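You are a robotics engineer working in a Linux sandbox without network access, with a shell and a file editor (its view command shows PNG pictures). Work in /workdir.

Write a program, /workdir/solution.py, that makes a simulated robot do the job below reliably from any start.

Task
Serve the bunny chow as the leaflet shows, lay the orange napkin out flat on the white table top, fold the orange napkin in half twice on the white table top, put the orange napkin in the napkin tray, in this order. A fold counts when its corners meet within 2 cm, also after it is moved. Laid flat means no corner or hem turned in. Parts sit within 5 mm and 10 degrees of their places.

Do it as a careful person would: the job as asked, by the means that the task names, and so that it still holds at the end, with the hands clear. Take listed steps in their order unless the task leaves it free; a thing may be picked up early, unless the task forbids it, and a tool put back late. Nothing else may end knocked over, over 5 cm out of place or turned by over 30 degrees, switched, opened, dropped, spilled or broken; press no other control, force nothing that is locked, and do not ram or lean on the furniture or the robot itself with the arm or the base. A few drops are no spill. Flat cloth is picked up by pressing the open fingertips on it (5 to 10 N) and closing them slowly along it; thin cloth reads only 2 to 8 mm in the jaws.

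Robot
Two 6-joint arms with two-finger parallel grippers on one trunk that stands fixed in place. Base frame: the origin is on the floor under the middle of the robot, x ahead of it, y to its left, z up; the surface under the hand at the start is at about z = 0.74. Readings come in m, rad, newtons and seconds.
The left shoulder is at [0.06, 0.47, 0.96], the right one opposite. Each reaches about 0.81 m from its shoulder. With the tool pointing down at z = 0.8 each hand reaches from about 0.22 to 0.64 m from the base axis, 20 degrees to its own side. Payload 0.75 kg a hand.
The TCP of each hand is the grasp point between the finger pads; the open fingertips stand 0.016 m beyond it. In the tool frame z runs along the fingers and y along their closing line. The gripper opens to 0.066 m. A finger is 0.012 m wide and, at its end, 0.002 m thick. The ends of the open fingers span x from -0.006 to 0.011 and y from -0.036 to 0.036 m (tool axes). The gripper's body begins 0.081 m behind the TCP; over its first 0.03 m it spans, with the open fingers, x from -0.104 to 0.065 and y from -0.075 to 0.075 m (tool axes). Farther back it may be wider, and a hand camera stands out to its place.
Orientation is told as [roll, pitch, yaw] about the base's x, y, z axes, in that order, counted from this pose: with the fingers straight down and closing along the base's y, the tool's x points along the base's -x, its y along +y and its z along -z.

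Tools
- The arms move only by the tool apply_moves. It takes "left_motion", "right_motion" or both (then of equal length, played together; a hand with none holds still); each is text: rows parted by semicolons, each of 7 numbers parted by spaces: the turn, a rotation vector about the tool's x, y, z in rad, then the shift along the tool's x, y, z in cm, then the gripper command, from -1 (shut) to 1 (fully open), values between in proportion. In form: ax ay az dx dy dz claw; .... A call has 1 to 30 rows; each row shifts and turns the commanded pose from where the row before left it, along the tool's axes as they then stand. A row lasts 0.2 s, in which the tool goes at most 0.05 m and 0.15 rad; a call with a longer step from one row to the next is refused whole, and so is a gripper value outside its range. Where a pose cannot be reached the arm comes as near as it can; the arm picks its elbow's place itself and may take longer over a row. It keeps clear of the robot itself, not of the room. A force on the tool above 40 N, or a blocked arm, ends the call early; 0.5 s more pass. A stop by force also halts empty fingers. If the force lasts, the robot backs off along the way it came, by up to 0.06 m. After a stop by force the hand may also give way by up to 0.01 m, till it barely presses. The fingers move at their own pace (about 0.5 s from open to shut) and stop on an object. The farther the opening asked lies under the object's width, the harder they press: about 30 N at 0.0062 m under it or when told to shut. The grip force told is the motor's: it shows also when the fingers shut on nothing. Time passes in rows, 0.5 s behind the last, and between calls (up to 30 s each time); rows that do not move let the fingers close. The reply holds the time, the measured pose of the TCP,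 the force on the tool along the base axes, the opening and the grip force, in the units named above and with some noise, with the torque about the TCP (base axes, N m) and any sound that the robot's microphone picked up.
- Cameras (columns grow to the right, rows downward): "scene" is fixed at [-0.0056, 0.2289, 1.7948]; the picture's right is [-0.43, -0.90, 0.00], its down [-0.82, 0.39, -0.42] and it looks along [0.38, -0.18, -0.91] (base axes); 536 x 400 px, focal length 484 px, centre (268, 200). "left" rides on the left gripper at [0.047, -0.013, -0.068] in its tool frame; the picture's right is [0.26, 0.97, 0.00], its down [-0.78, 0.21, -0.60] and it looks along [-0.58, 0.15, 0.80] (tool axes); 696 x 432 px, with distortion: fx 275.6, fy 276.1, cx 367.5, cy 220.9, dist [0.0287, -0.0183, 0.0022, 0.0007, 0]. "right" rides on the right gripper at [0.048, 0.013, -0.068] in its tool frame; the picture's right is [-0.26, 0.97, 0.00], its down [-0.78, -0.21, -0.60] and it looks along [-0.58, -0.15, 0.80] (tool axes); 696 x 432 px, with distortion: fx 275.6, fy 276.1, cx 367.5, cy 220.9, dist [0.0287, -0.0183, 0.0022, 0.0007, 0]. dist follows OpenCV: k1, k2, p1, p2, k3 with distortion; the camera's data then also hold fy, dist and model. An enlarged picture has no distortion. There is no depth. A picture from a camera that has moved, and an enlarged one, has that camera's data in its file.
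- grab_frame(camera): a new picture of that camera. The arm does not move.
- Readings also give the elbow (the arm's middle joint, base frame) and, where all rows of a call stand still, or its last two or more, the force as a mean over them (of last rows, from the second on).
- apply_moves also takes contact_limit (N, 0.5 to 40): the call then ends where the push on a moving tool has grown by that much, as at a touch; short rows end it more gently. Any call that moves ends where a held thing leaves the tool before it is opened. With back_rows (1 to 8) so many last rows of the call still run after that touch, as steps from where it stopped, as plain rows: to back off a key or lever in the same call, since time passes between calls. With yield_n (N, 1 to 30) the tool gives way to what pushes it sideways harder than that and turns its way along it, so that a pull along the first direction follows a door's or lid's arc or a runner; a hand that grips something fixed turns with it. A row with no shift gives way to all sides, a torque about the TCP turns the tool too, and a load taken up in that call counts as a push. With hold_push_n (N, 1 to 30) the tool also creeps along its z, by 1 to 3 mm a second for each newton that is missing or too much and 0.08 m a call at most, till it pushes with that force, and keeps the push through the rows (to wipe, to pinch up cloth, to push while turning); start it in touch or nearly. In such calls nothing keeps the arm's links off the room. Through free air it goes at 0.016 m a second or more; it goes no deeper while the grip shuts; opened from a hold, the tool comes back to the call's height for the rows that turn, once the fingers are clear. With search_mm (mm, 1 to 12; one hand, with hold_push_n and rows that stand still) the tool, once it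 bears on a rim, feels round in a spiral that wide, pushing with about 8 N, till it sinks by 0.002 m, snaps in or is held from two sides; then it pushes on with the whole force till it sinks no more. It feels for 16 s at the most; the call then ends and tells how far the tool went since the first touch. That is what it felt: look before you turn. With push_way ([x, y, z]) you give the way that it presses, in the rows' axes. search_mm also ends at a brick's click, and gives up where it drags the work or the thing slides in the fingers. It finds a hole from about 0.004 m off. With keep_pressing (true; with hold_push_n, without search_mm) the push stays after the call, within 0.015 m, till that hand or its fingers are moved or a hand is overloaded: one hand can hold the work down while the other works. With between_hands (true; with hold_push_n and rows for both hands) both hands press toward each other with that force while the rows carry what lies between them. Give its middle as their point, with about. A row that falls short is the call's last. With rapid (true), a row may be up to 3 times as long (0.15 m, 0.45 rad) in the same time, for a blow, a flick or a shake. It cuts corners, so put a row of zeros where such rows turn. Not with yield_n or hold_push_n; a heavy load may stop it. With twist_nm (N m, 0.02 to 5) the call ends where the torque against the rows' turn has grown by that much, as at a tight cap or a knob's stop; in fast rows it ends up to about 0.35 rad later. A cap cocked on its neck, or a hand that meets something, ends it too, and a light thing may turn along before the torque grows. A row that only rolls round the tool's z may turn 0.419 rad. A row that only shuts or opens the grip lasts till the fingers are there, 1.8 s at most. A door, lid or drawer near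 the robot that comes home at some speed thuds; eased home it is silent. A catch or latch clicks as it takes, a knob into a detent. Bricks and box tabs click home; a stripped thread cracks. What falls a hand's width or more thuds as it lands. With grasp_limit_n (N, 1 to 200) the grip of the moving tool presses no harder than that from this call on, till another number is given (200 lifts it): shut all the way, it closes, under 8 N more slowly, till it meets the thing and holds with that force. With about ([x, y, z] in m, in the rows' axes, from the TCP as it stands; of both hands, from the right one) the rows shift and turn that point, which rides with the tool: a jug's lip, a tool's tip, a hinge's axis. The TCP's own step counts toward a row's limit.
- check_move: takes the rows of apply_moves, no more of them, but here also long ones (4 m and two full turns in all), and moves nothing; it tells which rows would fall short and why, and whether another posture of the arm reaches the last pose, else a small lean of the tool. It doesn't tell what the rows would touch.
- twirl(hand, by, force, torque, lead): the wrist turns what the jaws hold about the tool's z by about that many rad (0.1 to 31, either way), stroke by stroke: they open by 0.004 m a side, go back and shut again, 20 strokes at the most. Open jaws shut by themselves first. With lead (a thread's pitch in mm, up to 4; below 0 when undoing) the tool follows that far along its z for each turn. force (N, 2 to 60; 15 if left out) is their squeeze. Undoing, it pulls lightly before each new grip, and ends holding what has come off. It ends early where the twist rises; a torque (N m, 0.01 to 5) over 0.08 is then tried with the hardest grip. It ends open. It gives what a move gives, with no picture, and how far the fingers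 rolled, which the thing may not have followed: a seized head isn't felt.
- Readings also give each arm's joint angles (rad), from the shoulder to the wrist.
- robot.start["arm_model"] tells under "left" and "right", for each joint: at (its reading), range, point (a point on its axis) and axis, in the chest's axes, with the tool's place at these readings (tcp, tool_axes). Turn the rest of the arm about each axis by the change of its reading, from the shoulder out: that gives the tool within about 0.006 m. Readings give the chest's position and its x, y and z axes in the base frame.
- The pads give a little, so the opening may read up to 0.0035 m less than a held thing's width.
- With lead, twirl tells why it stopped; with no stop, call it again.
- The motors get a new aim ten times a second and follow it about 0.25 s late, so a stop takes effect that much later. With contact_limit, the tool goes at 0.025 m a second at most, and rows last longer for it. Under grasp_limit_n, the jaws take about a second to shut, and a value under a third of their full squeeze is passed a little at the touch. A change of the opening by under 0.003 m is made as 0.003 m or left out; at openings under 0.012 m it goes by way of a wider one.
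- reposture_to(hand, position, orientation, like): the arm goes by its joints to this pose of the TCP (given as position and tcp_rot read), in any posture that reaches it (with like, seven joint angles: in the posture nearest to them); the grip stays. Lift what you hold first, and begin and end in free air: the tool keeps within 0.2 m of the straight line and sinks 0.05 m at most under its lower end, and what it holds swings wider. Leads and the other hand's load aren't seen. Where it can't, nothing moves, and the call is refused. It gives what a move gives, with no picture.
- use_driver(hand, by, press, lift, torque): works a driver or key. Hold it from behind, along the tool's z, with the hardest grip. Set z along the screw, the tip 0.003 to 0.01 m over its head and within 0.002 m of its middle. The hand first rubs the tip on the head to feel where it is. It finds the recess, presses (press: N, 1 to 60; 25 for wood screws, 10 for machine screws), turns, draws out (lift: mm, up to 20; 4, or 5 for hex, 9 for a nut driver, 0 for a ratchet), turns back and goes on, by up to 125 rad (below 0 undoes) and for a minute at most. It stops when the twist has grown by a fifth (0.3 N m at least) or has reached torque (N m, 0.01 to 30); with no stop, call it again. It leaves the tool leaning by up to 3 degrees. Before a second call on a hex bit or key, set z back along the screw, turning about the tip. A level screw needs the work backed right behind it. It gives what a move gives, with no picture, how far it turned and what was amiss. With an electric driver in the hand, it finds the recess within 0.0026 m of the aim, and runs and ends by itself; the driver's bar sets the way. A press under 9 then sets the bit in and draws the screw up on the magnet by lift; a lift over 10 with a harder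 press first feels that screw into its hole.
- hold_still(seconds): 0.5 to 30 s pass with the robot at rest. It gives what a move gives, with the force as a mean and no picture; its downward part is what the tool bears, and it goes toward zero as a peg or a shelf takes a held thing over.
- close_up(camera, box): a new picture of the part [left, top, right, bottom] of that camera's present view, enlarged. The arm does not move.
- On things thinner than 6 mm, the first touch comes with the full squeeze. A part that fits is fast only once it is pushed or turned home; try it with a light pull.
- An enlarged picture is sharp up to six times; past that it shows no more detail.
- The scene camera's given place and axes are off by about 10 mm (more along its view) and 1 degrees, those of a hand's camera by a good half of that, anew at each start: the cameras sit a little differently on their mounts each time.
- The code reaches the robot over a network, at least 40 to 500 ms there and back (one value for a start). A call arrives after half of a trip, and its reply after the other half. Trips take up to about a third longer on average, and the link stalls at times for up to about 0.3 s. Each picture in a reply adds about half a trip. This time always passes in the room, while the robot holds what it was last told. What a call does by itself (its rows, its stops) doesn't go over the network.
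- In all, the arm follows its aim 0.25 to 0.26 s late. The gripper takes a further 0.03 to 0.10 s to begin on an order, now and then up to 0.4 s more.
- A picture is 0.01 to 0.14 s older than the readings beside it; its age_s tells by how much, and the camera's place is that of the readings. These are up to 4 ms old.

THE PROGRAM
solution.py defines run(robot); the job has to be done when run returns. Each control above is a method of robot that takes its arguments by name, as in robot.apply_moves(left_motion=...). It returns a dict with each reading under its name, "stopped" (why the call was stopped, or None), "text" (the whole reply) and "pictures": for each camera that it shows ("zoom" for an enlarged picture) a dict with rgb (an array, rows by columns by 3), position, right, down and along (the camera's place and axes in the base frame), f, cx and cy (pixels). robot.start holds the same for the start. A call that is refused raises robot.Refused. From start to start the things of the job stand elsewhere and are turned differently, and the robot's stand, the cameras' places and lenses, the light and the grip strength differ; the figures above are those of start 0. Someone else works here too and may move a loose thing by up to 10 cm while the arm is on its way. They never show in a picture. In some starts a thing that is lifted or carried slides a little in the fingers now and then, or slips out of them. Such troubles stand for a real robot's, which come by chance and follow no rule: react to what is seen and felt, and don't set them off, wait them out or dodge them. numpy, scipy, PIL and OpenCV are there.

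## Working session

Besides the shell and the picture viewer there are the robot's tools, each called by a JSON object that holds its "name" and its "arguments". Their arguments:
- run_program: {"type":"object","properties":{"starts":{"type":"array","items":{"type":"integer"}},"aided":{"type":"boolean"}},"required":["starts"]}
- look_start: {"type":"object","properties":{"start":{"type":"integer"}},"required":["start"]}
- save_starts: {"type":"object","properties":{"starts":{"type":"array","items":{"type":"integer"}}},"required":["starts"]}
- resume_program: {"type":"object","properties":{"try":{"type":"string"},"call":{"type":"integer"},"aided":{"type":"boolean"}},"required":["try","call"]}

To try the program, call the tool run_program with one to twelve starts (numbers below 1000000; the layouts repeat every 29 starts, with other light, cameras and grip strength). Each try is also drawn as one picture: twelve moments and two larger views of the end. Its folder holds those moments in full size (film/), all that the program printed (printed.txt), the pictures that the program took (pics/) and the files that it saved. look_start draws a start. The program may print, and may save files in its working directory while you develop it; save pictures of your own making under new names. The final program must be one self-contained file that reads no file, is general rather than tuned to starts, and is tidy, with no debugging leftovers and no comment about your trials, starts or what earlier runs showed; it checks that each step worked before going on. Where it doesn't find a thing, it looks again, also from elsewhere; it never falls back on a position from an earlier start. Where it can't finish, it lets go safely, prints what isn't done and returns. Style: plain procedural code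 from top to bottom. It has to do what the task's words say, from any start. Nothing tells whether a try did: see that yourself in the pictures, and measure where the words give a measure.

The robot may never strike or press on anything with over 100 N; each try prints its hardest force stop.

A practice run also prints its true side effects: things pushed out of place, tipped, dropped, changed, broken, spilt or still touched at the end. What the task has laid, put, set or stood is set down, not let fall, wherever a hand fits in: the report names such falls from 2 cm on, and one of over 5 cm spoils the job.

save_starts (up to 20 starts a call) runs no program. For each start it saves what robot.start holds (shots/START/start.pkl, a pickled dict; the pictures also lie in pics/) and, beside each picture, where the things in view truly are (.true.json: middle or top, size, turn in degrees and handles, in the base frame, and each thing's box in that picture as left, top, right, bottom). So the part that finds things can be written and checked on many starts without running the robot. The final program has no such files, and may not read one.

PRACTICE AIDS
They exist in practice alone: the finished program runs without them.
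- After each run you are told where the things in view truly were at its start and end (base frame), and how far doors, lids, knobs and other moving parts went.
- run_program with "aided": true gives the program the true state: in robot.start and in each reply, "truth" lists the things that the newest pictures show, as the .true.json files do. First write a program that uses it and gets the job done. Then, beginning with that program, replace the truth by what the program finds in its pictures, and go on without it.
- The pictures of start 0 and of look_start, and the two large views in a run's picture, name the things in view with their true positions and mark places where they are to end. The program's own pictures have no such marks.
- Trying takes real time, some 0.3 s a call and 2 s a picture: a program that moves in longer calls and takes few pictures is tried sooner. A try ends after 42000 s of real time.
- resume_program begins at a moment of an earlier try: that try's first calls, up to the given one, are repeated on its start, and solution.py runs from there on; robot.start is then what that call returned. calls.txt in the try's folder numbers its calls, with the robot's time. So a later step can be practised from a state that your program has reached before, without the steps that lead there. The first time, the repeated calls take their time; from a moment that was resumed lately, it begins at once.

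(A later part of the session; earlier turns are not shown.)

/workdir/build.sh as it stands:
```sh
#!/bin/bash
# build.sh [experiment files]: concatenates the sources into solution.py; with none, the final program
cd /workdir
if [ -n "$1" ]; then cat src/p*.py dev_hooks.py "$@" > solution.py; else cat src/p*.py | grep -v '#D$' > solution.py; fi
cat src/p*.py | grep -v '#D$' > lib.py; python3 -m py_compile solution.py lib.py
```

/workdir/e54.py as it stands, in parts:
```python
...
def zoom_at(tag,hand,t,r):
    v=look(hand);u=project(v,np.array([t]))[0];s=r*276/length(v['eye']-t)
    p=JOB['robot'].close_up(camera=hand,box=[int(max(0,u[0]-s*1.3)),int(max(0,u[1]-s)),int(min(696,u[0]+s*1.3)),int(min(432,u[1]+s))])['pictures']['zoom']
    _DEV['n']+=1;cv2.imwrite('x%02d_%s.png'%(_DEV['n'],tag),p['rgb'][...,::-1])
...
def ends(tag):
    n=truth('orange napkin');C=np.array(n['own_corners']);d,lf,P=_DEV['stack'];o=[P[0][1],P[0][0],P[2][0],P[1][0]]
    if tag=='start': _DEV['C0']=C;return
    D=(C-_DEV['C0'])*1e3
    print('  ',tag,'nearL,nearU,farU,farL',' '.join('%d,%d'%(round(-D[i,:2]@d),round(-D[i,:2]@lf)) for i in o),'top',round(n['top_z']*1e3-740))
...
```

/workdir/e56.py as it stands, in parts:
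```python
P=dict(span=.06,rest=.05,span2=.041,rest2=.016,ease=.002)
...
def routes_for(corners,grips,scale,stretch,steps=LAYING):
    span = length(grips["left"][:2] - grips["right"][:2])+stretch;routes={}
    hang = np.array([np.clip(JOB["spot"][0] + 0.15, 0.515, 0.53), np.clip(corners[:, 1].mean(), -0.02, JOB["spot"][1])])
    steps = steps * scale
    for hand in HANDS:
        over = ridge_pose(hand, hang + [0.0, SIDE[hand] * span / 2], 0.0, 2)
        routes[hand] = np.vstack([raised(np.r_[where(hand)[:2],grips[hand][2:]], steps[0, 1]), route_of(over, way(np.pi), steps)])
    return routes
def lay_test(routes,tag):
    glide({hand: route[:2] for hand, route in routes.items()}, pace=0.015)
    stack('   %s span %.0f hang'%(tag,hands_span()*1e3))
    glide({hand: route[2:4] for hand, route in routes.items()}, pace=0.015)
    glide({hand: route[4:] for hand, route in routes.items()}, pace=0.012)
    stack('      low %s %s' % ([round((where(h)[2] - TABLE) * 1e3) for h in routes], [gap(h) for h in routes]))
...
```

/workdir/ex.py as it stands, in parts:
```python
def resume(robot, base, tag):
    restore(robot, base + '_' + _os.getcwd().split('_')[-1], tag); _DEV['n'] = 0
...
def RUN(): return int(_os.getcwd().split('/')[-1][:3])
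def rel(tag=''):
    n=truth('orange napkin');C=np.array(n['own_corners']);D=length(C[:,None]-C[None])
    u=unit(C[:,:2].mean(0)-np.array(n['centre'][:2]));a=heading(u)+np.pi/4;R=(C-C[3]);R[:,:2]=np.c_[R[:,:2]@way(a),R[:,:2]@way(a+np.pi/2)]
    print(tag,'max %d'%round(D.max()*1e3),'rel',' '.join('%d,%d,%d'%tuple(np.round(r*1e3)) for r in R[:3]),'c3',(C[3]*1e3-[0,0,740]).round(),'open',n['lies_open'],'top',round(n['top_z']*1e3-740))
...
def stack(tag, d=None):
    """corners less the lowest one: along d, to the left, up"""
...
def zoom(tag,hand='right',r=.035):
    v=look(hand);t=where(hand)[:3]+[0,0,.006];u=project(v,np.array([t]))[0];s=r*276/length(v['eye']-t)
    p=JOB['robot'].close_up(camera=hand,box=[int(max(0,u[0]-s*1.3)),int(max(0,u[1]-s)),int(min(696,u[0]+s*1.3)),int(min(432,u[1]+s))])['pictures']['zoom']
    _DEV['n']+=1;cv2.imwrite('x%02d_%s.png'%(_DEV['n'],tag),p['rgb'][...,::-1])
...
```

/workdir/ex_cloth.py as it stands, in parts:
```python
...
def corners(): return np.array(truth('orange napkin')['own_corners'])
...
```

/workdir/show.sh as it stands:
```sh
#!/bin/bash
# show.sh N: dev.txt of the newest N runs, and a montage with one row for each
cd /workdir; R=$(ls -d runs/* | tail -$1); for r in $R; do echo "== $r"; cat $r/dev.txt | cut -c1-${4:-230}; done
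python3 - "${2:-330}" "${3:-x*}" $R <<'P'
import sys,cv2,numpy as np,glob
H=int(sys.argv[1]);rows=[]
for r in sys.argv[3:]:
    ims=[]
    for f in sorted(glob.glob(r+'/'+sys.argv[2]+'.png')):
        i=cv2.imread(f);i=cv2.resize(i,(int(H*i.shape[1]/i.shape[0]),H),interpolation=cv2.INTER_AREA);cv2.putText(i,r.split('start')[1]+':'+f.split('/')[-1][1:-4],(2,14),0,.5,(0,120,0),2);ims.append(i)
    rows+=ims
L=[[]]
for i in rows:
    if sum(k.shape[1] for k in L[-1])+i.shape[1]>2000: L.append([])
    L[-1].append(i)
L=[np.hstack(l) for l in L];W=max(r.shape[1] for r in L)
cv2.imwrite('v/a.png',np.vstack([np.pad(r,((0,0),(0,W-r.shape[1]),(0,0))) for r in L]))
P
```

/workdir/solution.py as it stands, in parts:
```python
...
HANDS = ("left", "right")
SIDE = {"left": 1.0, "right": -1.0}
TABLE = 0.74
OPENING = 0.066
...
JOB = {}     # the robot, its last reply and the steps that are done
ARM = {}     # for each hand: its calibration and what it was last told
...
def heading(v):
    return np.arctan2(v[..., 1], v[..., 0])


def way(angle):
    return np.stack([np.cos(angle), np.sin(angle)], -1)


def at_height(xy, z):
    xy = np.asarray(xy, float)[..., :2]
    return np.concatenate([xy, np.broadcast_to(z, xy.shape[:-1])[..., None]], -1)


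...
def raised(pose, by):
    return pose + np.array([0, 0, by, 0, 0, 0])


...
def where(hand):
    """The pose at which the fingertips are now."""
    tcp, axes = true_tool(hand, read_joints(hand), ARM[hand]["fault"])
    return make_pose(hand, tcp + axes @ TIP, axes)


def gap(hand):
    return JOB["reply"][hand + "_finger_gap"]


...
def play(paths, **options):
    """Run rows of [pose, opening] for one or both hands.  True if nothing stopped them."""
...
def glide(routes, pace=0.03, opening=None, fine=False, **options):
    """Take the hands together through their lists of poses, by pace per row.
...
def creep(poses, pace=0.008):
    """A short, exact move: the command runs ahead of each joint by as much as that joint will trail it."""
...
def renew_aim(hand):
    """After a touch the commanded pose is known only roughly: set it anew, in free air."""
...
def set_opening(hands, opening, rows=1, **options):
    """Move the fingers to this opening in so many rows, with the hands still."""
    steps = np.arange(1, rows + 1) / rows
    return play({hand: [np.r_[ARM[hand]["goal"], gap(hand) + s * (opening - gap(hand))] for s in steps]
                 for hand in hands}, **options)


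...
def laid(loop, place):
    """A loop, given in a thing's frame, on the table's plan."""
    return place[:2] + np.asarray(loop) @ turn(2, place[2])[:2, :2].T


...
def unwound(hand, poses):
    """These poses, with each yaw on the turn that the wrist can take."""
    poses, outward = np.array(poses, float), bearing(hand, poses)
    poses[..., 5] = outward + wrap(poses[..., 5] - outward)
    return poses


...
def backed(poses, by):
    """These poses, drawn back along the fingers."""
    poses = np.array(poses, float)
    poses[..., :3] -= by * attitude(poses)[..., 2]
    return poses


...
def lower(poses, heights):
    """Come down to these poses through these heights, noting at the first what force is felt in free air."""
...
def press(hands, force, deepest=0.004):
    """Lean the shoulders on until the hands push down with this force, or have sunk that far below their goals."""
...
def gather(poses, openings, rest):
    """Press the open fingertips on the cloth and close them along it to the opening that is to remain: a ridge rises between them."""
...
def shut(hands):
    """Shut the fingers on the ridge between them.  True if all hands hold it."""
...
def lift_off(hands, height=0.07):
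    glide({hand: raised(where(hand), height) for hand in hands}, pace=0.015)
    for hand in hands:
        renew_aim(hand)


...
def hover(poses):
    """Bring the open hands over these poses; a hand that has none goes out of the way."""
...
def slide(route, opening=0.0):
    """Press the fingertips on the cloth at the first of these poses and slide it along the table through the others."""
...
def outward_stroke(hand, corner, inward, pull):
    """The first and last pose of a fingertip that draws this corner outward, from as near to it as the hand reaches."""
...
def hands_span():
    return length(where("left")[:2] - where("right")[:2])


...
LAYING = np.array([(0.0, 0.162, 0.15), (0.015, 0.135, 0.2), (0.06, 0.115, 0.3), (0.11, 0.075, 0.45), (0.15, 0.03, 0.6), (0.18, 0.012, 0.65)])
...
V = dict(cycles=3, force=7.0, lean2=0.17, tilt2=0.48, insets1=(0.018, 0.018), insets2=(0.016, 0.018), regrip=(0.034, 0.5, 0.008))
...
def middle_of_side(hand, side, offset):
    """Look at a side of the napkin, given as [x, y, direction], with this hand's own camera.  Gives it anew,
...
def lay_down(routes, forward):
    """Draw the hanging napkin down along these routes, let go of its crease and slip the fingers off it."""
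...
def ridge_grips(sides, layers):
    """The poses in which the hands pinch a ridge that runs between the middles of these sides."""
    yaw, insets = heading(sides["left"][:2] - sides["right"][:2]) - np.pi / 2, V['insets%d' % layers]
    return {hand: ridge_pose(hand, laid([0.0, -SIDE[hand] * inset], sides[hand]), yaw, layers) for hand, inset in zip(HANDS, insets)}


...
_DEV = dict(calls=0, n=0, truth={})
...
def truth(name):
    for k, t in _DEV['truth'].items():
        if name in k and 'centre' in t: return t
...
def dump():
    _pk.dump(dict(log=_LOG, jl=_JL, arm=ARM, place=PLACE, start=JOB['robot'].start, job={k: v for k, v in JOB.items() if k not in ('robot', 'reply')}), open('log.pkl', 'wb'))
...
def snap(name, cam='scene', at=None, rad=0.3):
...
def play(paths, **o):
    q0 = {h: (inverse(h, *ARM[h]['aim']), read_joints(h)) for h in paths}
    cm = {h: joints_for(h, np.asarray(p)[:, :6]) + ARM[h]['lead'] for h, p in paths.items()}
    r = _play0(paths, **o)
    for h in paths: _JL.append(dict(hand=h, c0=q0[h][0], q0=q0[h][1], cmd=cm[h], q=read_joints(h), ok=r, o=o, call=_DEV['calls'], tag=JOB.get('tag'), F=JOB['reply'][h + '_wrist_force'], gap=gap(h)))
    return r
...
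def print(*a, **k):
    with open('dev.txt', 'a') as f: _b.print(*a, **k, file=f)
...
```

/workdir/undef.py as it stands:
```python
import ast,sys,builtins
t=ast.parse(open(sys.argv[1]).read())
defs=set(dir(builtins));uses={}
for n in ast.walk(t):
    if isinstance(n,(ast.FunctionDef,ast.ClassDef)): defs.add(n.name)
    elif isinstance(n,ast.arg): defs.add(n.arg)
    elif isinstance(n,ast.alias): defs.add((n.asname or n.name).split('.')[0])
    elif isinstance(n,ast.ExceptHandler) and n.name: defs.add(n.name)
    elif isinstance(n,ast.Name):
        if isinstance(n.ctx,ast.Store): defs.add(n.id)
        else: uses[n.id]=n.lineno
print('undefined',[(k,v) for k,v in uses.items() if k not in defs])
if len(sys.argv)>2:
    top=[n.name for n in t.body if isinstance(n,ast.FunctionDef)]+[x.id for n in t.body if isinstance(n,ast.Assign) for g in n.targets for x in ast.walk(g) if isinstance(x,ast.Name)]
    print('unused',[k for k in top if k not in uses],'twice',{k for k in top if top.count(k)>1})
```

```bash
cd /workdir && cat > e57.py <<'E'
def side_view(tag,sides,h='right'):
    back=ARM[h]['goal'];s=sides[h]
    p=unwound(h,np.r_[laid([0,.065*SIDE[h]],s),.795,0,-.55,s[2]-SIDE[h]*np.pi/2])
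    glide({h:[raised(back,.02),raised(p,.05),p]},opening=OPENING)
    zoom_at(tag,h,at_height(s,TABLE+.008),.035)
    glide({h:[raised(p,.05),raised(back,.02),back]})
def trial(sides):
    hover(ridge_grips(sides,2));ends('start')
    sides={h:middle_of_side(h,sides[h],JOB['offsets'][1]) for h in HANDS}
    grips=ridge_grips(sides,2)
    gather(grips,dict.fromkeys(HANDS,P['span']),P['rest']);ends('gathered')
    glide({h:raised(grips[h],.035) for h in HANDS},pace=.015)
    for h in HANDS: renew_aim(h)
    ends('free')
    glide({h:raised(backed(grips[h],.06),.025) for h in HANDS},pace=.015);side_view('pre',sides,'left')
    gather(grips,dict.fromkeys(HANDS,P['span2']),P['rest2']);ends('gathered')
    zoom('gathered','left',.04)
    if RUN()%2:
        glide({h:raised(grips[h],.035) for h in HANDS},pace=.015)
        glide({h:raised(backed(grips[h],.06),.025) for h in HANDS},pace=.015);side_view('fin',sides,'left');side_view('finR',sides,'right');return sides,grips
    t={h:where(h) for h in HANDS}
    for h in HANDS: ARM[h]['lead']=np.zeros(6)
    creep({h:raised(t[h],P['ease']) for h in HANDS})
    shut(HANDS);ends('clamped');zoom('clamp','left',.04);snap('clamp',at=where('left')[:3],rad=.08)
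    set_opening(['right'],.03);glide({'right':raised(backed(grips['right'],.06),.025)});glide({'left':raised(where('left'),.02)});zoom('up','left',.04)
    return sides,grips
def run(robot):
    resume(robot,'152','turned');corners=JOB['Q']
    try:
        sides = {hand: np.r_[(near + far) / 2, heading(far - near)] for hand, (near, far) in zip(HANDS, corners[[[1, 0], [2, 3]], :2])}
        stack('FOLD 2', -way(sides['left'][2]))
        sides,grips=trial(sides)
    finally: dump()
E
./build.sh ex.py e54.py e56.py e57.py && python3 undef.py solution.py; echo built
```

```text
undefined []
built
```

{"name": "resume_program", "arguments": {"try": "152_start46", "call": 417, "aided": true}}

```text
start 46: the program ran to its end; ended at 880 s after 49 calls; force stops 0; side effects: none; picture: runs/161_start46/film.png
truly, at the start (base frame, m): serving board middle [0.361, -0.017, 0.748], turned 90.0 degrees; curry-filled loaf middle [0.445, -0.208, 0.77], turned 52.0 degrees; bread plug middle [0.318, -0.29, 0.752], turned -1.0 degrees; sambal spoon middle [0.532, -0.007, 0.746], turned 149.0 degrees; carrot sambal dish middle [0.295, -0.205, 0.756], turned 80.0 degrees; chutney dish middle [0.512, -0.327, 0.756], turned -153.0 degrees; raita dish middle [0.363, -0.391, 0.756], turned -60.0 degrees; orange napkin middle [0.511, 0.235, 0.759], its own corners [[0.482, 0.253, 0.741], [0.525, 0.139, 0.752], [0.536, 0.112, 0.741], [0.575, 0.315, 0.741]], 28% lying open; white table top top [0.556, 0.09, 0.74], turned -90.0 degrees; tray top [0.432, 0.474, 0.745], turned -102.0 degrees; napkin tray middle [0.432, 0.474, 0.754], turned -102.0 degrees
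truly, at the end (base frame, m): serving board middle [0.361, -0.275, 0.748], turned 91.0 degrees; curry-filled loaf middle [0.361, -0.338, 0.779], turned 91.0 degrees; bread plug middle [0.359, -0.337, 0.812], turned -89.0 degrees; sambal spoon middle [0.417, -0.233, 0.755], turned 91.0 degrees; carrot sambal dish middle [0.311, -0.263, 0.765], turned -146.0 degrees; chutney dish middle [0.311, -0.199, 0.765], turned -31.0 degrees; raita dish middle [0.364, -0.23, 0.765], turned 21.0 degrees; orange napkin middle [0.418, 0.006, 0.743], its own corners [[0.559, -0.045, 0.742], [0.292, -0.074, 0.741], [0.291, -0.07, 0.742], [0.556, -0.049, 0.742]], 46% lying open; white table top top [0.556, 0.09, 0.74], turned -90.0 degrees; tray top [0.432, 0.474, 0.745], turned -102.0 degrees; leaflet middle [0.734, -0.087, 0.873], turned -95.0 degrees; napkin tray middle [0.432, 0.474, 0.754], turned -102.0 degrees
```

{"name": "resume_program", "arguments": {"try": "152_start46", "call": 417, "aided": true}}

```text
start 46: the program ran to its end; ended at 854 s after 46 calls; force stops 0; side effects: bc napkin is still touched; picture: runs/162_start46/film.png
truly, at the start (base frame, m): serving board middle [0.361, -0.017, 0.748], turned 90.0 degrees; curry-filled loaf middle [0.445, -0.208, 0.77], turned 52.0 degrees; bread plug middle [0.318, -0.29, 0.752], turned -1.0 degrees; sambal spoon middle [0.532, -0.007, 0.746], turned 149.0 degrees; carrot sambal dish middle [0.295, -0.205, 0.756], turned 80.0 degrees; chutney dish middle [0.512, -0.327, 0.756], turned -153.0 degrees; raita dish middle [0.363, -0.391, 0.756], turned -60.0 degrees; orange napkin middle [0.511, 0.235, 0.759], its own corners [[0.482, 0.253, 0.741], [0.525, 0.139, 0.752], [0.536,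 0.112, 0.741], [0.575, 0.315, 0.741]], 28% lying open; white table top top [0.556, 0.09, 0.74], turned -90.0 degrees; tray top [0.432, 0.474, 0.745], turned -102.0 degrees; napkin tray middle [0.432, 0.474, 0.754], turned -102.0 degrees
truly, at the end (base frame, m): serving board middle [0.361, -0.275, 0.748], turned 91.0 degrees; curry-filled loaf middle [0.361, -0.338, 0.779], turned 91.0 degrees; bread plug middle [0.359, -0.337, 0.812], turned -89.0 degrees; sambal spoon middle [0.417, -0.233, 0.755], turned 91.0 degrees; carrot sambal dish middle [0.311, -0.263, 0.765], turned -146.0 degrees; chutney dish middle [0.311, -0.199, 0.765], turned -31.0 degrees; raita dish middle [0.364, -0.23, 0.765], turned 21.0 degrees; orange napkin middle [0.42, 0.021, 0.743], its own corners [[0.575, -0.003, 0.743], [0.291, -0.065, 0.742], [0.294, -0.064, 0.743], [0.564, -0.013, 0.742]], 46% lying open; white table top top [0.556, 0.09, 0.74], turned -90.0 degrees; tray top [0.432, 0.474, 0.745], turned -102.0 degrees; leaflet middle [0.734, -0.087, 0.873], turned -95.0 degrees; napkin tray middle [0.432, 0.474, 0.754], turned -102.0 degrees
```

```bash
cd /workdir && ./show.sh 2 370
```

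```text
== runs/161_start46
FOLD 2 1>2: -1,2,-1 0>2: -296,-6,-1 3>2: -294,-2,0 | z 2 top 8 max 296
   middle left ahead -1 taken 2 hem 3 score 0.58
   middle right ahead -1 taken 2 hem 2 score 0.64
   touch [ 1 -1  4] 6N 60 [0 0 2] 6N 60 loose [49, 49]   gathered nearL,nearU,farU,farL 6,0 6,1 -4,-2 -3,-1 top 14
   free nearL,nearU,farU,farL -1,-2 -1,-2 -8,-2 -8,-2 top 11
   touch [ 0 -1  4] 8N 41 [1 1 2] 8N 41 loose [14, 14]   gathered nearL,nearU,farU,farL 13,-1 12,-2 -17,0 -16,0 top 18
== runs/162_start46
FOLD 2 1>2: -1,2,-1 0>2: -296,-6,-1 3>2: -294,-2,0 | z 2 top 8 max 296
   middle left ahead -1 taken 2 hem 3 score 0.55
   middle right ahead -1 taken 2 hem 2 score 0.64
   touch [ 0 -1  4] 7N 60 [0 1 2] 8N 60 loose [50, 50]   gathered nearL,nearU,farU,farL 7,-1 7,0 -2,0 -2,0 top 14
   free nearL,nearU,farU,farL -2,-2 -2,-2 -8,3 -8,3 top 9
   touch [ 1 -1  4] 7N 41 [-1  0  2] 6N 41 loose [14, 14]   gathered nearL,nearU,farU,farL 7,4 7,3 -19,4 -15,5 top 15
 gap [(0.0029, 33), (0.0022, 13)] 0 [5, 3]
   clamped nearL,nearU,farU,farL 11,4 7,6 -17,21 -7,25 top 19
```

View /workdir/v/a.png

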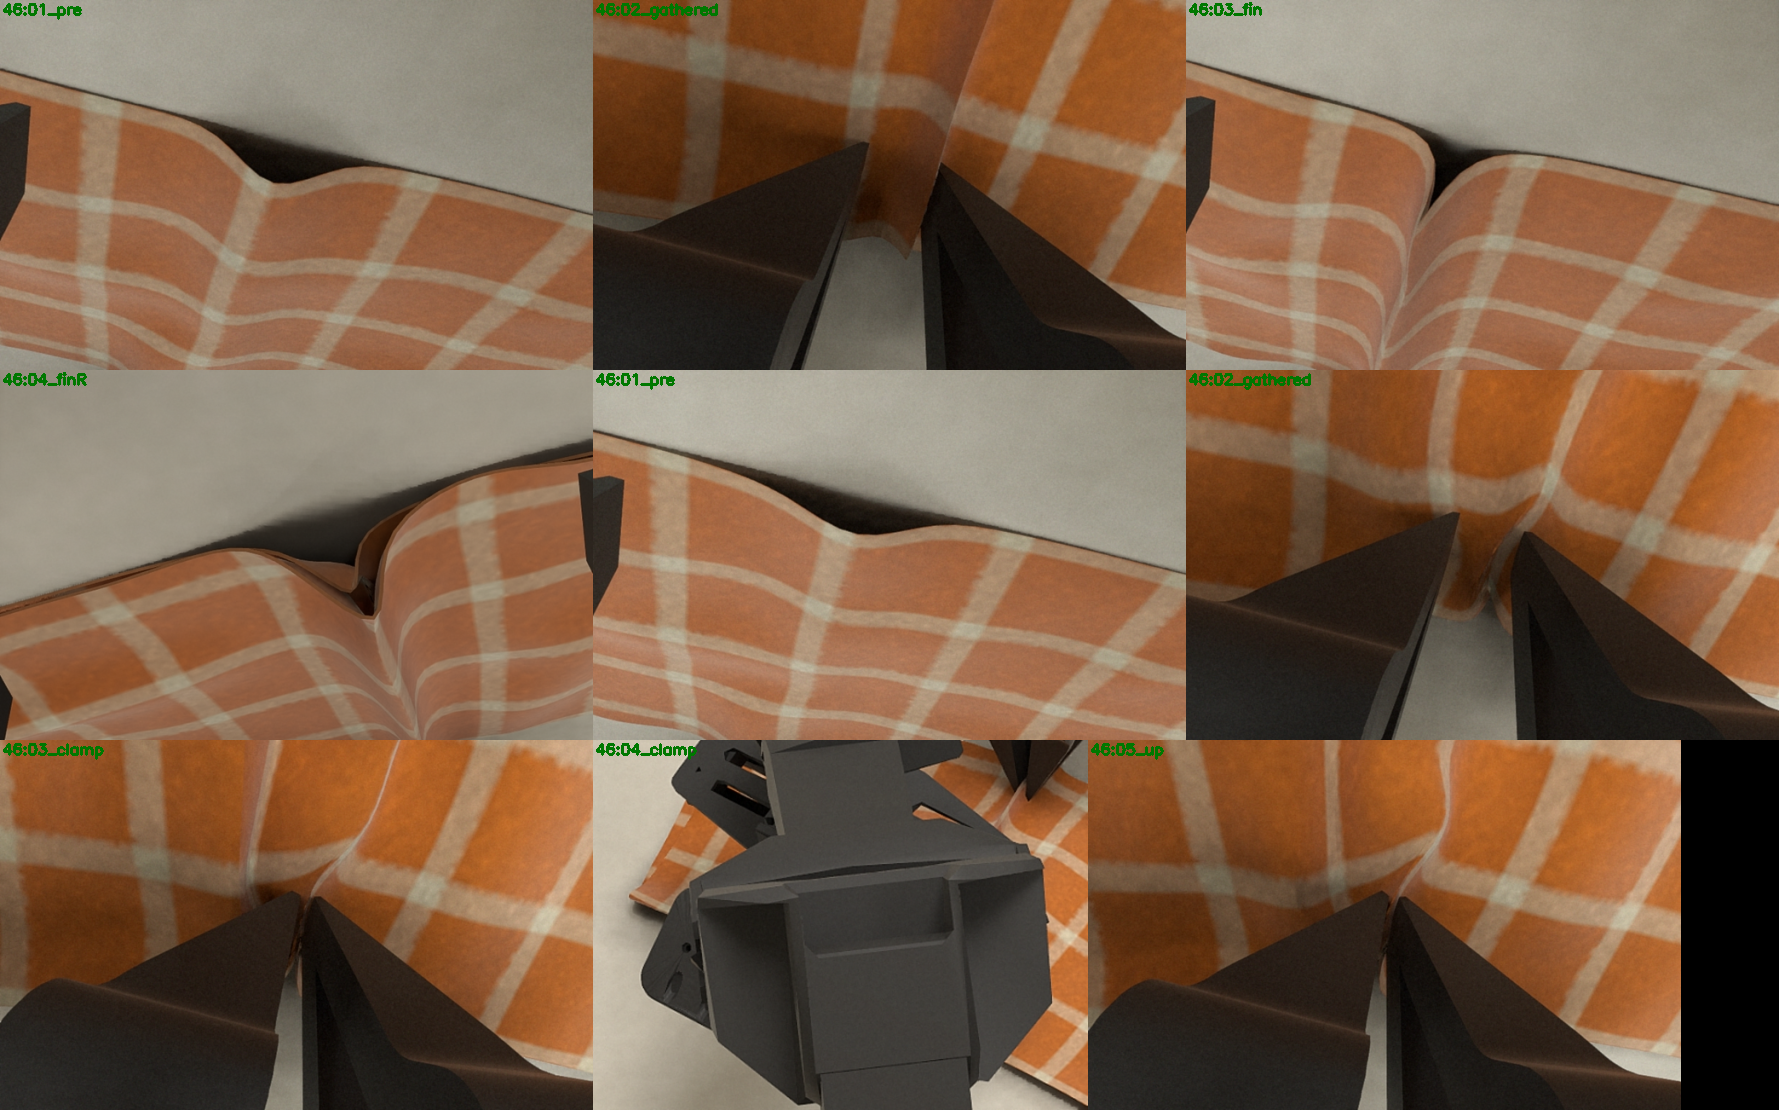

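```bash
cd /workdir && cat > e58.py <<'E'
P=dict(span=.06,rest=.05,span2=.046,rest2=.015,ease=.002,flip=True)
def ridge_pose(hand, point, yaw, layers):
    facing, lean = (1, -0.15) if layers == 1 else (-1, V['lean2']) if P['flip'] else (1,-.6)
    return unwound(hand, [*point, TABLE, 0.0, lean, yaw - facing * SIDE[hand] * np.pi / 2])
def trial(sides):
    hover(ridge_grips(sides,2));ends('start')
    sides={h:middle_of_side(h,sides[h],JOB['offsets'][1]) for h in HANDS}
    grips=ridge_grips(sides,2)
    gather(grips,dict.fromkeys(HANDS,P['span']),P['rest']);ends('gathered')
    glide({h:raised(backed(grips[h],.06),.025) for h in HANDS},pace=.015)
    for h in HANDS: renew_aim(h)
    set_opening(HANDS,OPENING)
    ends('free')
    sides={h:middle_of_side(h,sides[h],JOB['offsets'][1]) for h in HANDS}
    grips=ridge_grips(sides,2)
    gather(grips,{h:P['span2']-np.clip(sides[h][3],.004,.01) for h in HANDS},P['rest2']);ends('gathered')
    if P['ease']:
        t={h:where(h) for h in HANDS}
        for h in HANDS: ARM[h]['lead']=np.zeros(6)
        creep({h:raised(t[h],P['ease']) for h in HANDS})
    shut(HANDS);ends('clamped');zoom('clamp','left',.04);zoom('clamp','right',.04)
    return sides,grips
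PATHS=dict(C0=LAYING*[1,1,.5],
  steep=np.array([(0,.162,.3),(.01,.125,.3),(.04,.09,.3),(.08,.05,.33),(.115,.02,.35),(.125,.012,.35)]),
  early=np.c_[LAYING[:,:2],[.35]*6],
  long=np.array([(0,.162,.1),(.015,.135,.15),(.08,.115,.2),(.15,.075,.3),(.18,.03,.33),(.19,.012,.33)]),
  back=np.array([(0,.162,.1),(.015,.135,.15),(.06,.115,.2),(.11,.075,.3),(.16,.03,.33),(.145,.012,.33)]))
def run(robot):
    resume(robot,'152','turned');corners=JOB['Q'];P['flip']=RUN()%2==1
    try:
        sides = {hand: np.r_[(near + far) / 2, heading(far - near)] for hand, (near, far) in zip(HANDS, corners[[[1, 0], [2, 3]], :2])}
        stack('FOLD 2', -way(sides['left'][2]))
        sides,grips=trial(sides);print('   span %.0f'%(hands_span()*1e3))
        k=1 if P['flip'] else 2
        for tag,steps in PATHS.items():
            lay_test(routes_for(corners,grips,[1,1,k],.002,steps),tag)
        lay_down(routes_for(corners,grips,[1,1,.5*k],.002),way(np.pi));rel('F2')
    finally: dump()
E
./build.sh ex.py e54.py e56.py e58.py && python3 undef.py solution.py; echo built
```

```text
undefined []
built
```

{"name": "resume_program", "arguments": {"try": "152_start46", "call": 417, "aided": true}}

```text
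start 46: the program ran to its end; ended at 902 s after 60 calls; force stops 0; side effects: none; picture: runs/163_start46/film.png
truly, at the start (base frame, m): serving board middle [0.361, -0.017, 0.748], turned 90.0 degrees; curry-filled loaf middle [0.445, -0.208, 0.77], turned 52.0 degrees; bread plug middle [0.318, -0.29, 0.752], turned -1.0 degrees; sambal spoon middle [0.532, -0.007, 0.746], turned 149.0 degrees; carrot sambal dish middle [0.295, -0.205, 0.756], turned 80.0 degrees; chutney dish middle [0.512, -0.327, 0.756], turned -153.0 degrees; raita dish middle [0.363, -0.391, 0.756], turned -60.0 degrees; orange napkin middle [0.511, 0.235, 0.759], its own corners [[0.482, 0.253, 0.741], [0.525, 0.139, 0.752], [0.536, 0.112, 0.741], [0.575, 0.315, 0.741]], 28% lying open; white table top top [0.556, 0.09, 0.74], turned -90.0 degrees; tray top [0.432, 0.474, 0.745], turned -102.0 degrees; napkin tray middle [0.432, 0.474, 0.754], turned -102.0 degrees
truly, at the end (base frame, m): serving board middle [0.361, -0.275, 0.748], turned 91.0 degrees; curry-filled loaf middle [0.361, -0.338, 0.779], turned 91.0 degrees; bread plug middle [0.359, -0.337, 0.812], turned -89.0 degrees; sambal spoon middle [0.417, -0.233, 0.755], turned 91.0 degrees; carrot sambal dish middle [0.311, -0.263, 0.765], turned -146.0 degrees; chutney dish middle [0.311, -0.199, 0.765], turned -31.0 degrees; raita dish middle [0.364, -0.23, 0.765], turned 21.0 degrees; orange napkin middle [0.43, 0.051, 0.747], its own corners [[0.531, 0.149, 0.745], [0.434, 0.138, 0.741], [0.476, -0.067, 0.741], [0.478, -0.065, 0.745]], 37% lying open; white table top top [0.556, 0.09, 0.74], turned -90.0 degrees; tray top [0.432, 0.474, 0.745], turned -102.0 degrees; leaflet middle [0.734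, -0.087, 0.873], turned -95.0 degrees; napkin tray middle [0.432, 0.474, 0.754], turned -102.0 degrees
```

{"name": "resume_program", "arguments": {"try": "152_start46", "call": 417, "aided": true}}

```text
start 46: the program ran to its end; ended at 891 s after 62 calls; force stops 1, the hardest at 54 N; side effects: none; picture: runs/164_start46/film.png
truly, at the start (base frame, m): serving board middle [0.361, -0.017, 0.748], turned 90.0 degrees; curry-filled loaf middle [0.445, -0.208, 0.77], turned 52.0 degrees; bread plug middle [0.318, -0.29, 0.752], turned -1.0 degrees; sambal spoon middle [0.532, -0.007, 0.746], turned 149.0 degrees; carrot sambal dish middle [0.295, -0.205, 0.756], turned 80.0 degrees; chutney dish middle [0.512, -0.327, 0.756], turned -153.0 degrees; raita dish middle [0.363, -0.391, 0.756], turned -60.0 degrees; orange napkin middle [0.511, 0.235, 0.759], its own corners [[0.482, 0.253, 0.741], [0.525, 0.139, 0.752], [0.536, 0.112, 0.741], [0.575, 0.315, 0.741]], 28% lying open; white table top top [0.556, 0.09, 0.74], turned -90.0 degrees; tray top [0.432, 0.474, 0.745], turned -102.0 degrees; napkin tray middle [0.432, 0.474, 0.754], turned -102.0 degrees
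truly, at the end (base frame, m): serving board middle [0.361, -0.275, 0.748], turned 91.0 degrees; curry-filled loaf middle [0.361, -0.338, 0.779], turned 91.0 degrees; sambal spoon middle [0.417, -0.233, 0.755], turned 91.0 degrees; carrot sambal dish middle [0.311, -0.263, 0.765], turned -146.0 degrees; chutney dish middle [0.311, -0.199, 0.765], turned -31.0 degrees; orange napkin middle [0.441, -0.022, 0.752], its own corners [[0.476, -0.102, 0.744], [0.47, -0.104, 0.741], [0.441, -0.108, 0.741], [0.473, -0.09, 0.747]], 20% lying open; white table top top [0.556, 0.09, 0.74], turned -90.0 degrees; tray top [0.432, 0.474, 0.745], turned -102.0 degrees; leaflet middle [0.734, -0.087, 0.873], turned -95.0 degrees; napkin tray middle [0.432, 0.474, 0.754], turned -102.0 degrees
```

```bash
cd /workdir && ./show.sh 2 370
```

```text
== runs/163_start46
FOLD 2 1>2: -1,2,-1 0>2: -296,-6,-1 3>2: -294,-2,0 | z 2 top 8 max 296
   middle left ahead -1 taken 2 hem 3 score 0.55
   middle right ahead -1 taken 2 hem 2 score 0.64
   touch [ 1 -1  4] 7N 60 [0 1 2] 7N 60 loose [49, 49]   gathered nearL,nearU,farU,farL 8,0 8,0 -3,-1 -2,-1 top 14
   free nearL,nearU,farU,farL 0,-2 0,-1 -6,2 -6,2 top 9
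   middle left ahead -5 taken 4 hem -3 score 0.54
   middle right ahead -4 taken 4 hem -0 score 0.56
   touch [ 1 -2  4] 8N 42 [1 2 2] 8N 42 loose [16, 14]   gathered nearL,nearU,farU,farL 11,4 7,5 -17,7 -10,10 top 19
 gap [(0.0017, 33), (0.0019, 32)] 0 [4, 3]
   clamped nearL,nearU,farU,farL 13,4 4,8 -20,5 -8,12 top 20
   span 107
   C0 span 103 hang 1>2: 38,-134,-2 0>2: -30,-56,-4 3>2: -16,1,-4 | z 6 top 161 max 145
      low [3, 2] [0.0017, 0.0019] 1>2: 32,-147,-1 0>2: -25,-55,3 3>2: -2,-3,2 | z 1 top 48 max 151
   steep span 110 hang 1>2: 95,-176,-18 0>2: 12,-128,-18 3>2: -3,4,4 | z 20 top 165 max 206
      low [3, 2] [0.0017, 0.0019] 1>2: 83,-163,4 0>2: -2,-115,6 3>2: -6,11,1 | z 1 top 50 max 196
   early span 110 hang 1>2: 86,-183,-20 0>2: 7,-147,-19 3>2: -2,3,2 | z 22 top 164 max 207
      low [9, 7] [0.0017, 0.0019] 1>2: 34,-184,2 0>2: -53,-151,4 3>2: -2,7,4 | z 1 top 46 max 195
   long span 105 hang 1>2: 67,-183,-8 0>2: -14,-175,1 3>2: -3,-2,-1 | z 9 top 162 max 195
      low [10, 10] [0.0017, 0.0019] 1>2: 20,-204,0 0>2: -76,-201,6 3>2: -16,-7,3 | z 1 top 28 max 215
   back span 104 hang 1>2: 71,-174,-6 0>2: -10,-186,0 3>2: -4,-4,-1 | z 8 top 162 max 188
      low [7, 6] [0.0017, 0.0019] 1>2: 30,-195,3 0>2: -69,-200,5 3>2: -24,-6,2 | z 1 top 38 max 212
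   hang 1>2: 61,-178,-9 0>2: -24,-185,-2 3>2: -4,-5,-2 | z 10 top 162 max 189
   low [3, 3] [0.0017, 0.0019] 1>2: 35,-206,0 0>2: -56,-211,2 3>2: -2,-2,4 | z 1 top 30 max 218
   off 1>2: 30,-207,0 0>2: -68,-212,4 3>2: -2,-2,4 | z 1 top 30 max 223
F2 max 223 rel 156,156,0 67,196,-4 -3,-1,-4 c3 [478. -65.   5.] open 0.37 top 30
== runs/164_start46
FOLD 2 1>2: -1,2,-1 0>2: -296,-6,-1 3>2: -294,-2,0 | z 2 top 8 max 296
   middle left ahead 0 taken 0 hem 3 score 0.52
   middle right ahead -1 taken 2 hem 3 score 0.50
   touch [ 3 -3  6] 7N 60 [3 2 5] 6N 60 loose [49, 49]   gathered nearL,nearU,farU,farL 10,-2 10,-1 0,0 0,0 top 14
   free nearL,nearU,farU,farL -1,-6 -1,-6 -10,3 -9,3 top 11
   middle left ahead -8 taken 6 hem -2 score 0.44
   middle right ahead -6 taken 6 hem -1 score 0.34
   touch [ 3 -4  6] 6N 40 [3 1 5] 6N 40 loose [13, 14]   gathered nearL,nearU,farU,farL 12,-4 12,-4 -20,-3 -20,-5 top 19
 gap [(0.0024, 32), (0.0022, 33)] 0 [6, 5]
   clamped nearL,nearU,farU,farL 13,-6 12,-7 -20,-2 -21,-5 top 19
   span 106
   C0 span 108 hang 1>2: -5,5,-2 0>2: -18,-1,-1 3>2: -19,-1,3 | z 17 top 163 max 19
   [459] stop:  [('left ', "row 8: the arm can't take that pose from this posture; short by 0.005 m a")]
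      low [52, 51] [0.0024, 0.0019] 1>2: -8,0,0 0>2: -7,-2,14 3>2: -24,-5,14 | z 1 top 60 max 28
   [460] stop:  [('right', "row 1: the arm can't take that pose from this posture; short by 0.007 m a")]
   steep span 110 hang 1>2: -8,0,0 0>2: -4,-3,16 3>2: -21,-5,17 | z 1 top 60 max 28
   [461] stop:  [('left ', '(row 12: joint 6 at its end (1 is at the shoulder); short by 0.016 m and ')]
   [462] stop:  [('left ', 'row 2: joint 6 at its end (1 is at the shoulder); short by 0.009 m and 0.')]
      low [40, 85] [0.0024, 0.0019] 1>2: -9,-2,0 0>2: -13,-2,3 3>2: -16,-5,4 | z 1 top 94 max 18
   [463] stop:  [('right', '(row 11: the arm is stretched; short by 0.01 m and 0.035 rad)')]
   early span 107 hang 1>2: 2,2,-12 0>2: -21,-9,-14 3>2: -22,-24,-19 | z 78 top 202 max 38
   [464] stop: row 3 (right hand): the force on the tool passed its limit  []
   [465] stop:  [('right', "(row 13: the arm can't take that pose from this posture; short by 0.009 m")]
      low [94, 85] [0.0024, 0.0019] 1>2: -25,-10,0 0>2: -28,-9,3 3>2: -33,-17,4 | z 1 top 103 max 37
   [466] stop:  [('left ', '(row 18: the arm is stretched; short by 0.018 m and 0.035 rad)')]
   long span 96 hang 1>2: -31,3,-14 0>2: -45,15,-8 3>2: -46,27,3 | z 62 top 235 max 54
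   [468] stop:  [('left ', "row 5: the arm can't take that pose from this posture; short by 0.011 m a")]
      low [88, 93] [0.0024, 0.0019] 1>2: -13,1,0 0>2: -14,4,4 3>2: 10,6,1 | z 1 top 104 max 25
   [469] stop:  [('left ', "row 2: the arm can't take that pose from this posture; short by 0.004 m a")]
   back span 111 hang 1>2: -13,1,0 0>2: -15,5,3 3>2: 11,4,4 | z 1 top 117 max 26
   [470] stop: row 7 (left hand): the arm was blocked; the commanded pose  []
   [471] stop:  [('left ', "row 4: the arm can't take that pose from this posture; short by 0.004 m a")]
      low [89, 77] [0.0024, 0.0019] 1>2: -13,5,0 0>2: -13,8,4 3>2: 9,2,3 | z 1 top 96 max 22
   hang 1>2: -8,4,-8 0>2: -22,-4,-7 3>2: -18,-14,-2 | z 63 top 202 max 24
   [475] stop:  [('left ', "row 8: the arm can't take that pose from this posture; short by 0.006 m a")]
   low [79, 113] [0.0024, 0.0019] 1>2: -28,-1,0 0>2: -34,-2,0 3>2: -32,-14,2 | z 1 top 125 max 35
   [477] stop:  [('left ', 'row 3: joint 6 at its end (1 is at the shoulder); short by 0.014 m and 0.')]
   off 1>2: -29,-2,0 0>2: -35,-4,3 3>2: -33,-16,6 | z 1 top 58 max 37
F2 max 37 rel 8,-9,-3 4,-14,-6 -20,-31,-6 c3 [473. -90.   7.] open 0.2 top 58
```

View /workdir/v/a.png

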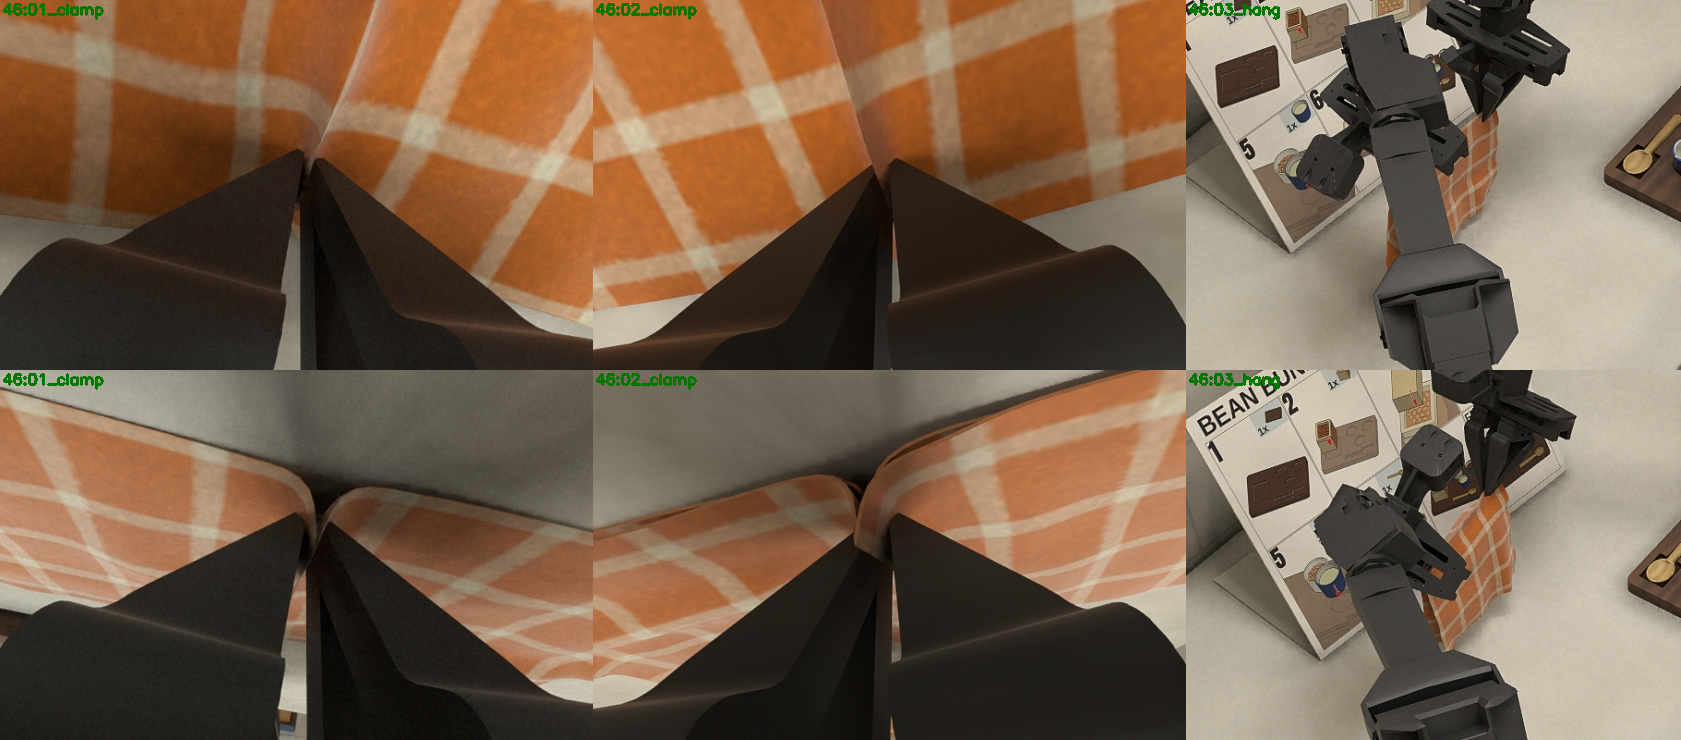

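```bash
cd /workdir && cat > e59.py <<'E'
P=dict(lean_r=-.3,lean_l=.17)
def ridge_pose(hand, point, yaw, layers):
    facing, lean = (1, -0.15) if layers == 1 else (-1, P['lean_l']) if hand=='left' else (1,P['lean_r'])
    return unwound(hand, [*point, TABLE, 0.0, lean, yaw - facing * SIDE[hand] * np.pi / 2])
def ends(tag):
    n=truth('orange napkin');C=np.array(n['own_corners']);d,lf,Q=_DEV['stack'];o=[Q[0][1],Q[0][0],Q[2][0],Q[1][0]]
    if tag=='start': _DEV['C0']=C;return
    D=(C-_DEV['C0'])*1e3;a=-D[o,:2]@d;b=-D[o,:2]@lf
    print('  ',tag,'U %.0f L %.0f shift %.0f/%.0f y %.0f,%.0f'%(a[0]-a[2],a[1]-a[3],(a[0]+a[2])/2,(a[1]+a[3])/2,b[0],b[2]),'top',round(n['top_z']*1e3-740))
_pr=print
def quiet(f):
    def g(*a,**k):
        global print
        print=lambda *a,**k:_pr(*a,**k) if 'stop' in str(a[0]) else None
        try: return f(*a,**k)
        finally: print=_pr
    return g
gather=quiet(gather);_mos=middle_of_side;middle_of_side=quiet(middle_of_side);outward_stroke=quiet(outward_stroke)
def remeasure(sides,grips,hands=HANDS):
    glide({h:raised(backed(grips[h],.06),.025) for h in hands},pace=.015)
    for h in hands: renew_aim(h)
    set_opening(hands,OPENING)
    return {h:middle_of_side(h,sides[h],JOB['offsets'][1]) if h in hands else sides[h] for h in HANDS}
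def stretch_strip(sides):
    m=(sides['left'][:2]+sides['right'][:2])/2;u=way(sides['left'][2])
    st={h:outward_stroke(h,m+SIDE[h]*.14*u,-SIDE[h]*u,.012) for h in HANDS}
    slide([{h:st[h][k] for h in HANDS} for k in (0,1)])
def unpinch(grips,span):
    play({h:[np.r_[raised(ARM[h]['goal'],.0001*k),w] for k,w in enumerate(np.linspace(gap(h),span,7)[1:])] for h in grips})
    lift_off(grips,.05)
def ztip(tag,h='right',r=.04):
    zoom_at(tag,h,at_height(laid([0,0],JOB['sides'][h]),TABLE+.006),r)
def narrow_trial(sides,pre,name,span=.06,span2=.046,force=7.):
    V['force']=force
    hover(ridge_grips(sides,2));ends('start')
    sides={h:middle_of_side(h,sides[h],JOB['offsets'][1]) for h in HANDS};grips=ridge_grips(sides,2);JOB['sides']=sides
    stack('TRIAL %s'%name)
    if pre:
        gather(grips,dict.fromkeys(HANDS,span),span-pre);ends('pre');ztip('pre')
        sides=remeasure(sides,grips);ends('free taken %.0f %.0f'%(sides['left'][3]*1e3,sides['right'][3]*1e3));grips=ridge_grips(sides,2)
        gather(grips,{h:span2-np.clip(sides[h][3],.004,.016) for h in HANDS},.015)
    else:
        gather({'left':grips['left']},{'left':.044},.013);quiet(shut)(['left']);glide({'left':raised(grips['left'],.035)},pace=.012);ends('left up');ztip('pre')
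        gather({'right':grips['right']},{'right':.042},.015)
    ends('GATHERED');ztip('fin')
    if not pre: lower({'left':grips['left']},[.014,.003]);press(['left'],4.,.012)
    unpinch(grips,.046);stretch_strip(sides)
    return sides
def run(robot):
    resume(robot,'152','turned');corners=JOB['Q']
    try:
        sides = {hand: np.r_[(near + far) / 2, heading(far - near)] for hand, (near, far) in zip(HANDS, corners[[[1, 0], [2, 3]], :2])}
        stack('FOLD 2', -way(sides['left'][2]))
        for pre,name in ((.01,'a'),(.016,'b'),(0,'c'),(.016,'b'),(.01,'a'),(0,'c')): sides=narrow_trial(sides,pre,name)
    finally: dump()
E
./build.sh ex.py e54.py e56.py e59.py && python3 undef.py solution.py; echo built
```

```text
undefined []
built
```

{"name": "resume_program", "arguments": {"try": "152_start46", "call": 417, "aided": true}}

```text
start 46: the program ran to its end; ended at 1286 s after 310 calls; force stops 0; side effects: none; picture: runs/165_start46/film.png
truly, at the start (base frame, m): serving board middle [0.361, -0.017, 0.748], turned 90.0 degrees; curry-filled loaf middle [0.445, -0.208, 0.77], turned 52.0 degrees; bread plug middle [0.318, -0.29, 0.752], turned -1.0 degrees; sambal spoon middle [0.532, -0.007, 0.746], turned 149.0 degrees; carrot sambal dish middle [0.295, -0.205, 0.756], turned 80.0 degrees; chutney dish middle [0.512, -0.327, 0.756], turned -153.0 degrees; raita dish middle [0.363, -0.391, 0.756], turned -60.0 degrees; orange napkin middle [0.511, 0.235, 0.759], its own corners [[0.482, 0.253, 0.741], [0.525, 0.139, 0.752], [0.536, 0.112, 0.741], [0.575, 0.315, 0.741]], 28% lying open; white table top top [0.556, 0.09, 0.74], turned -90.0 degrees; tray top [0.432, 0.474, 0.745], turned -102.0 degrees; napkin tray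 middle [0.432, 0.474, 0.754], turned -102.0 degrees
truly, at the end (base frame, m): serving board middle [0.361, -0.275, 0.748], turned 91.0 degrees; curry-filled loaf middle [0.361, -0.338, 0.779], turned 91.0 degrees; sambal spoon middle [0.417, -0.233, 0.755], turned 91.0 degrees; carrot sambal dish middle [0.311, -0.263, 0.765], turned -146.0 degrees; chutney dish middle [0.311, -0.199, 0.765], turned -31.0 degrees; raita dish middle [0.364, -0.23, 0.765], turned 21.0 degrees; orange napkin middle [0.468, 0.012, 0.742], its own corners [[0.584, -0.099, 0.742], [0.307, 0.004, 0.742], [0.31, 0.009, 0.742], [0.579, -0.099, 0.742]], 50% lying open; white table top top [0.556, 0.09, 0.74], turned -90.0 degrees; tray top [0.432, 0.474, 0.745], turned -102.0 degrees; leaflet middle [0.734, -0.087, 0.873], turned -95.0 degrees
```

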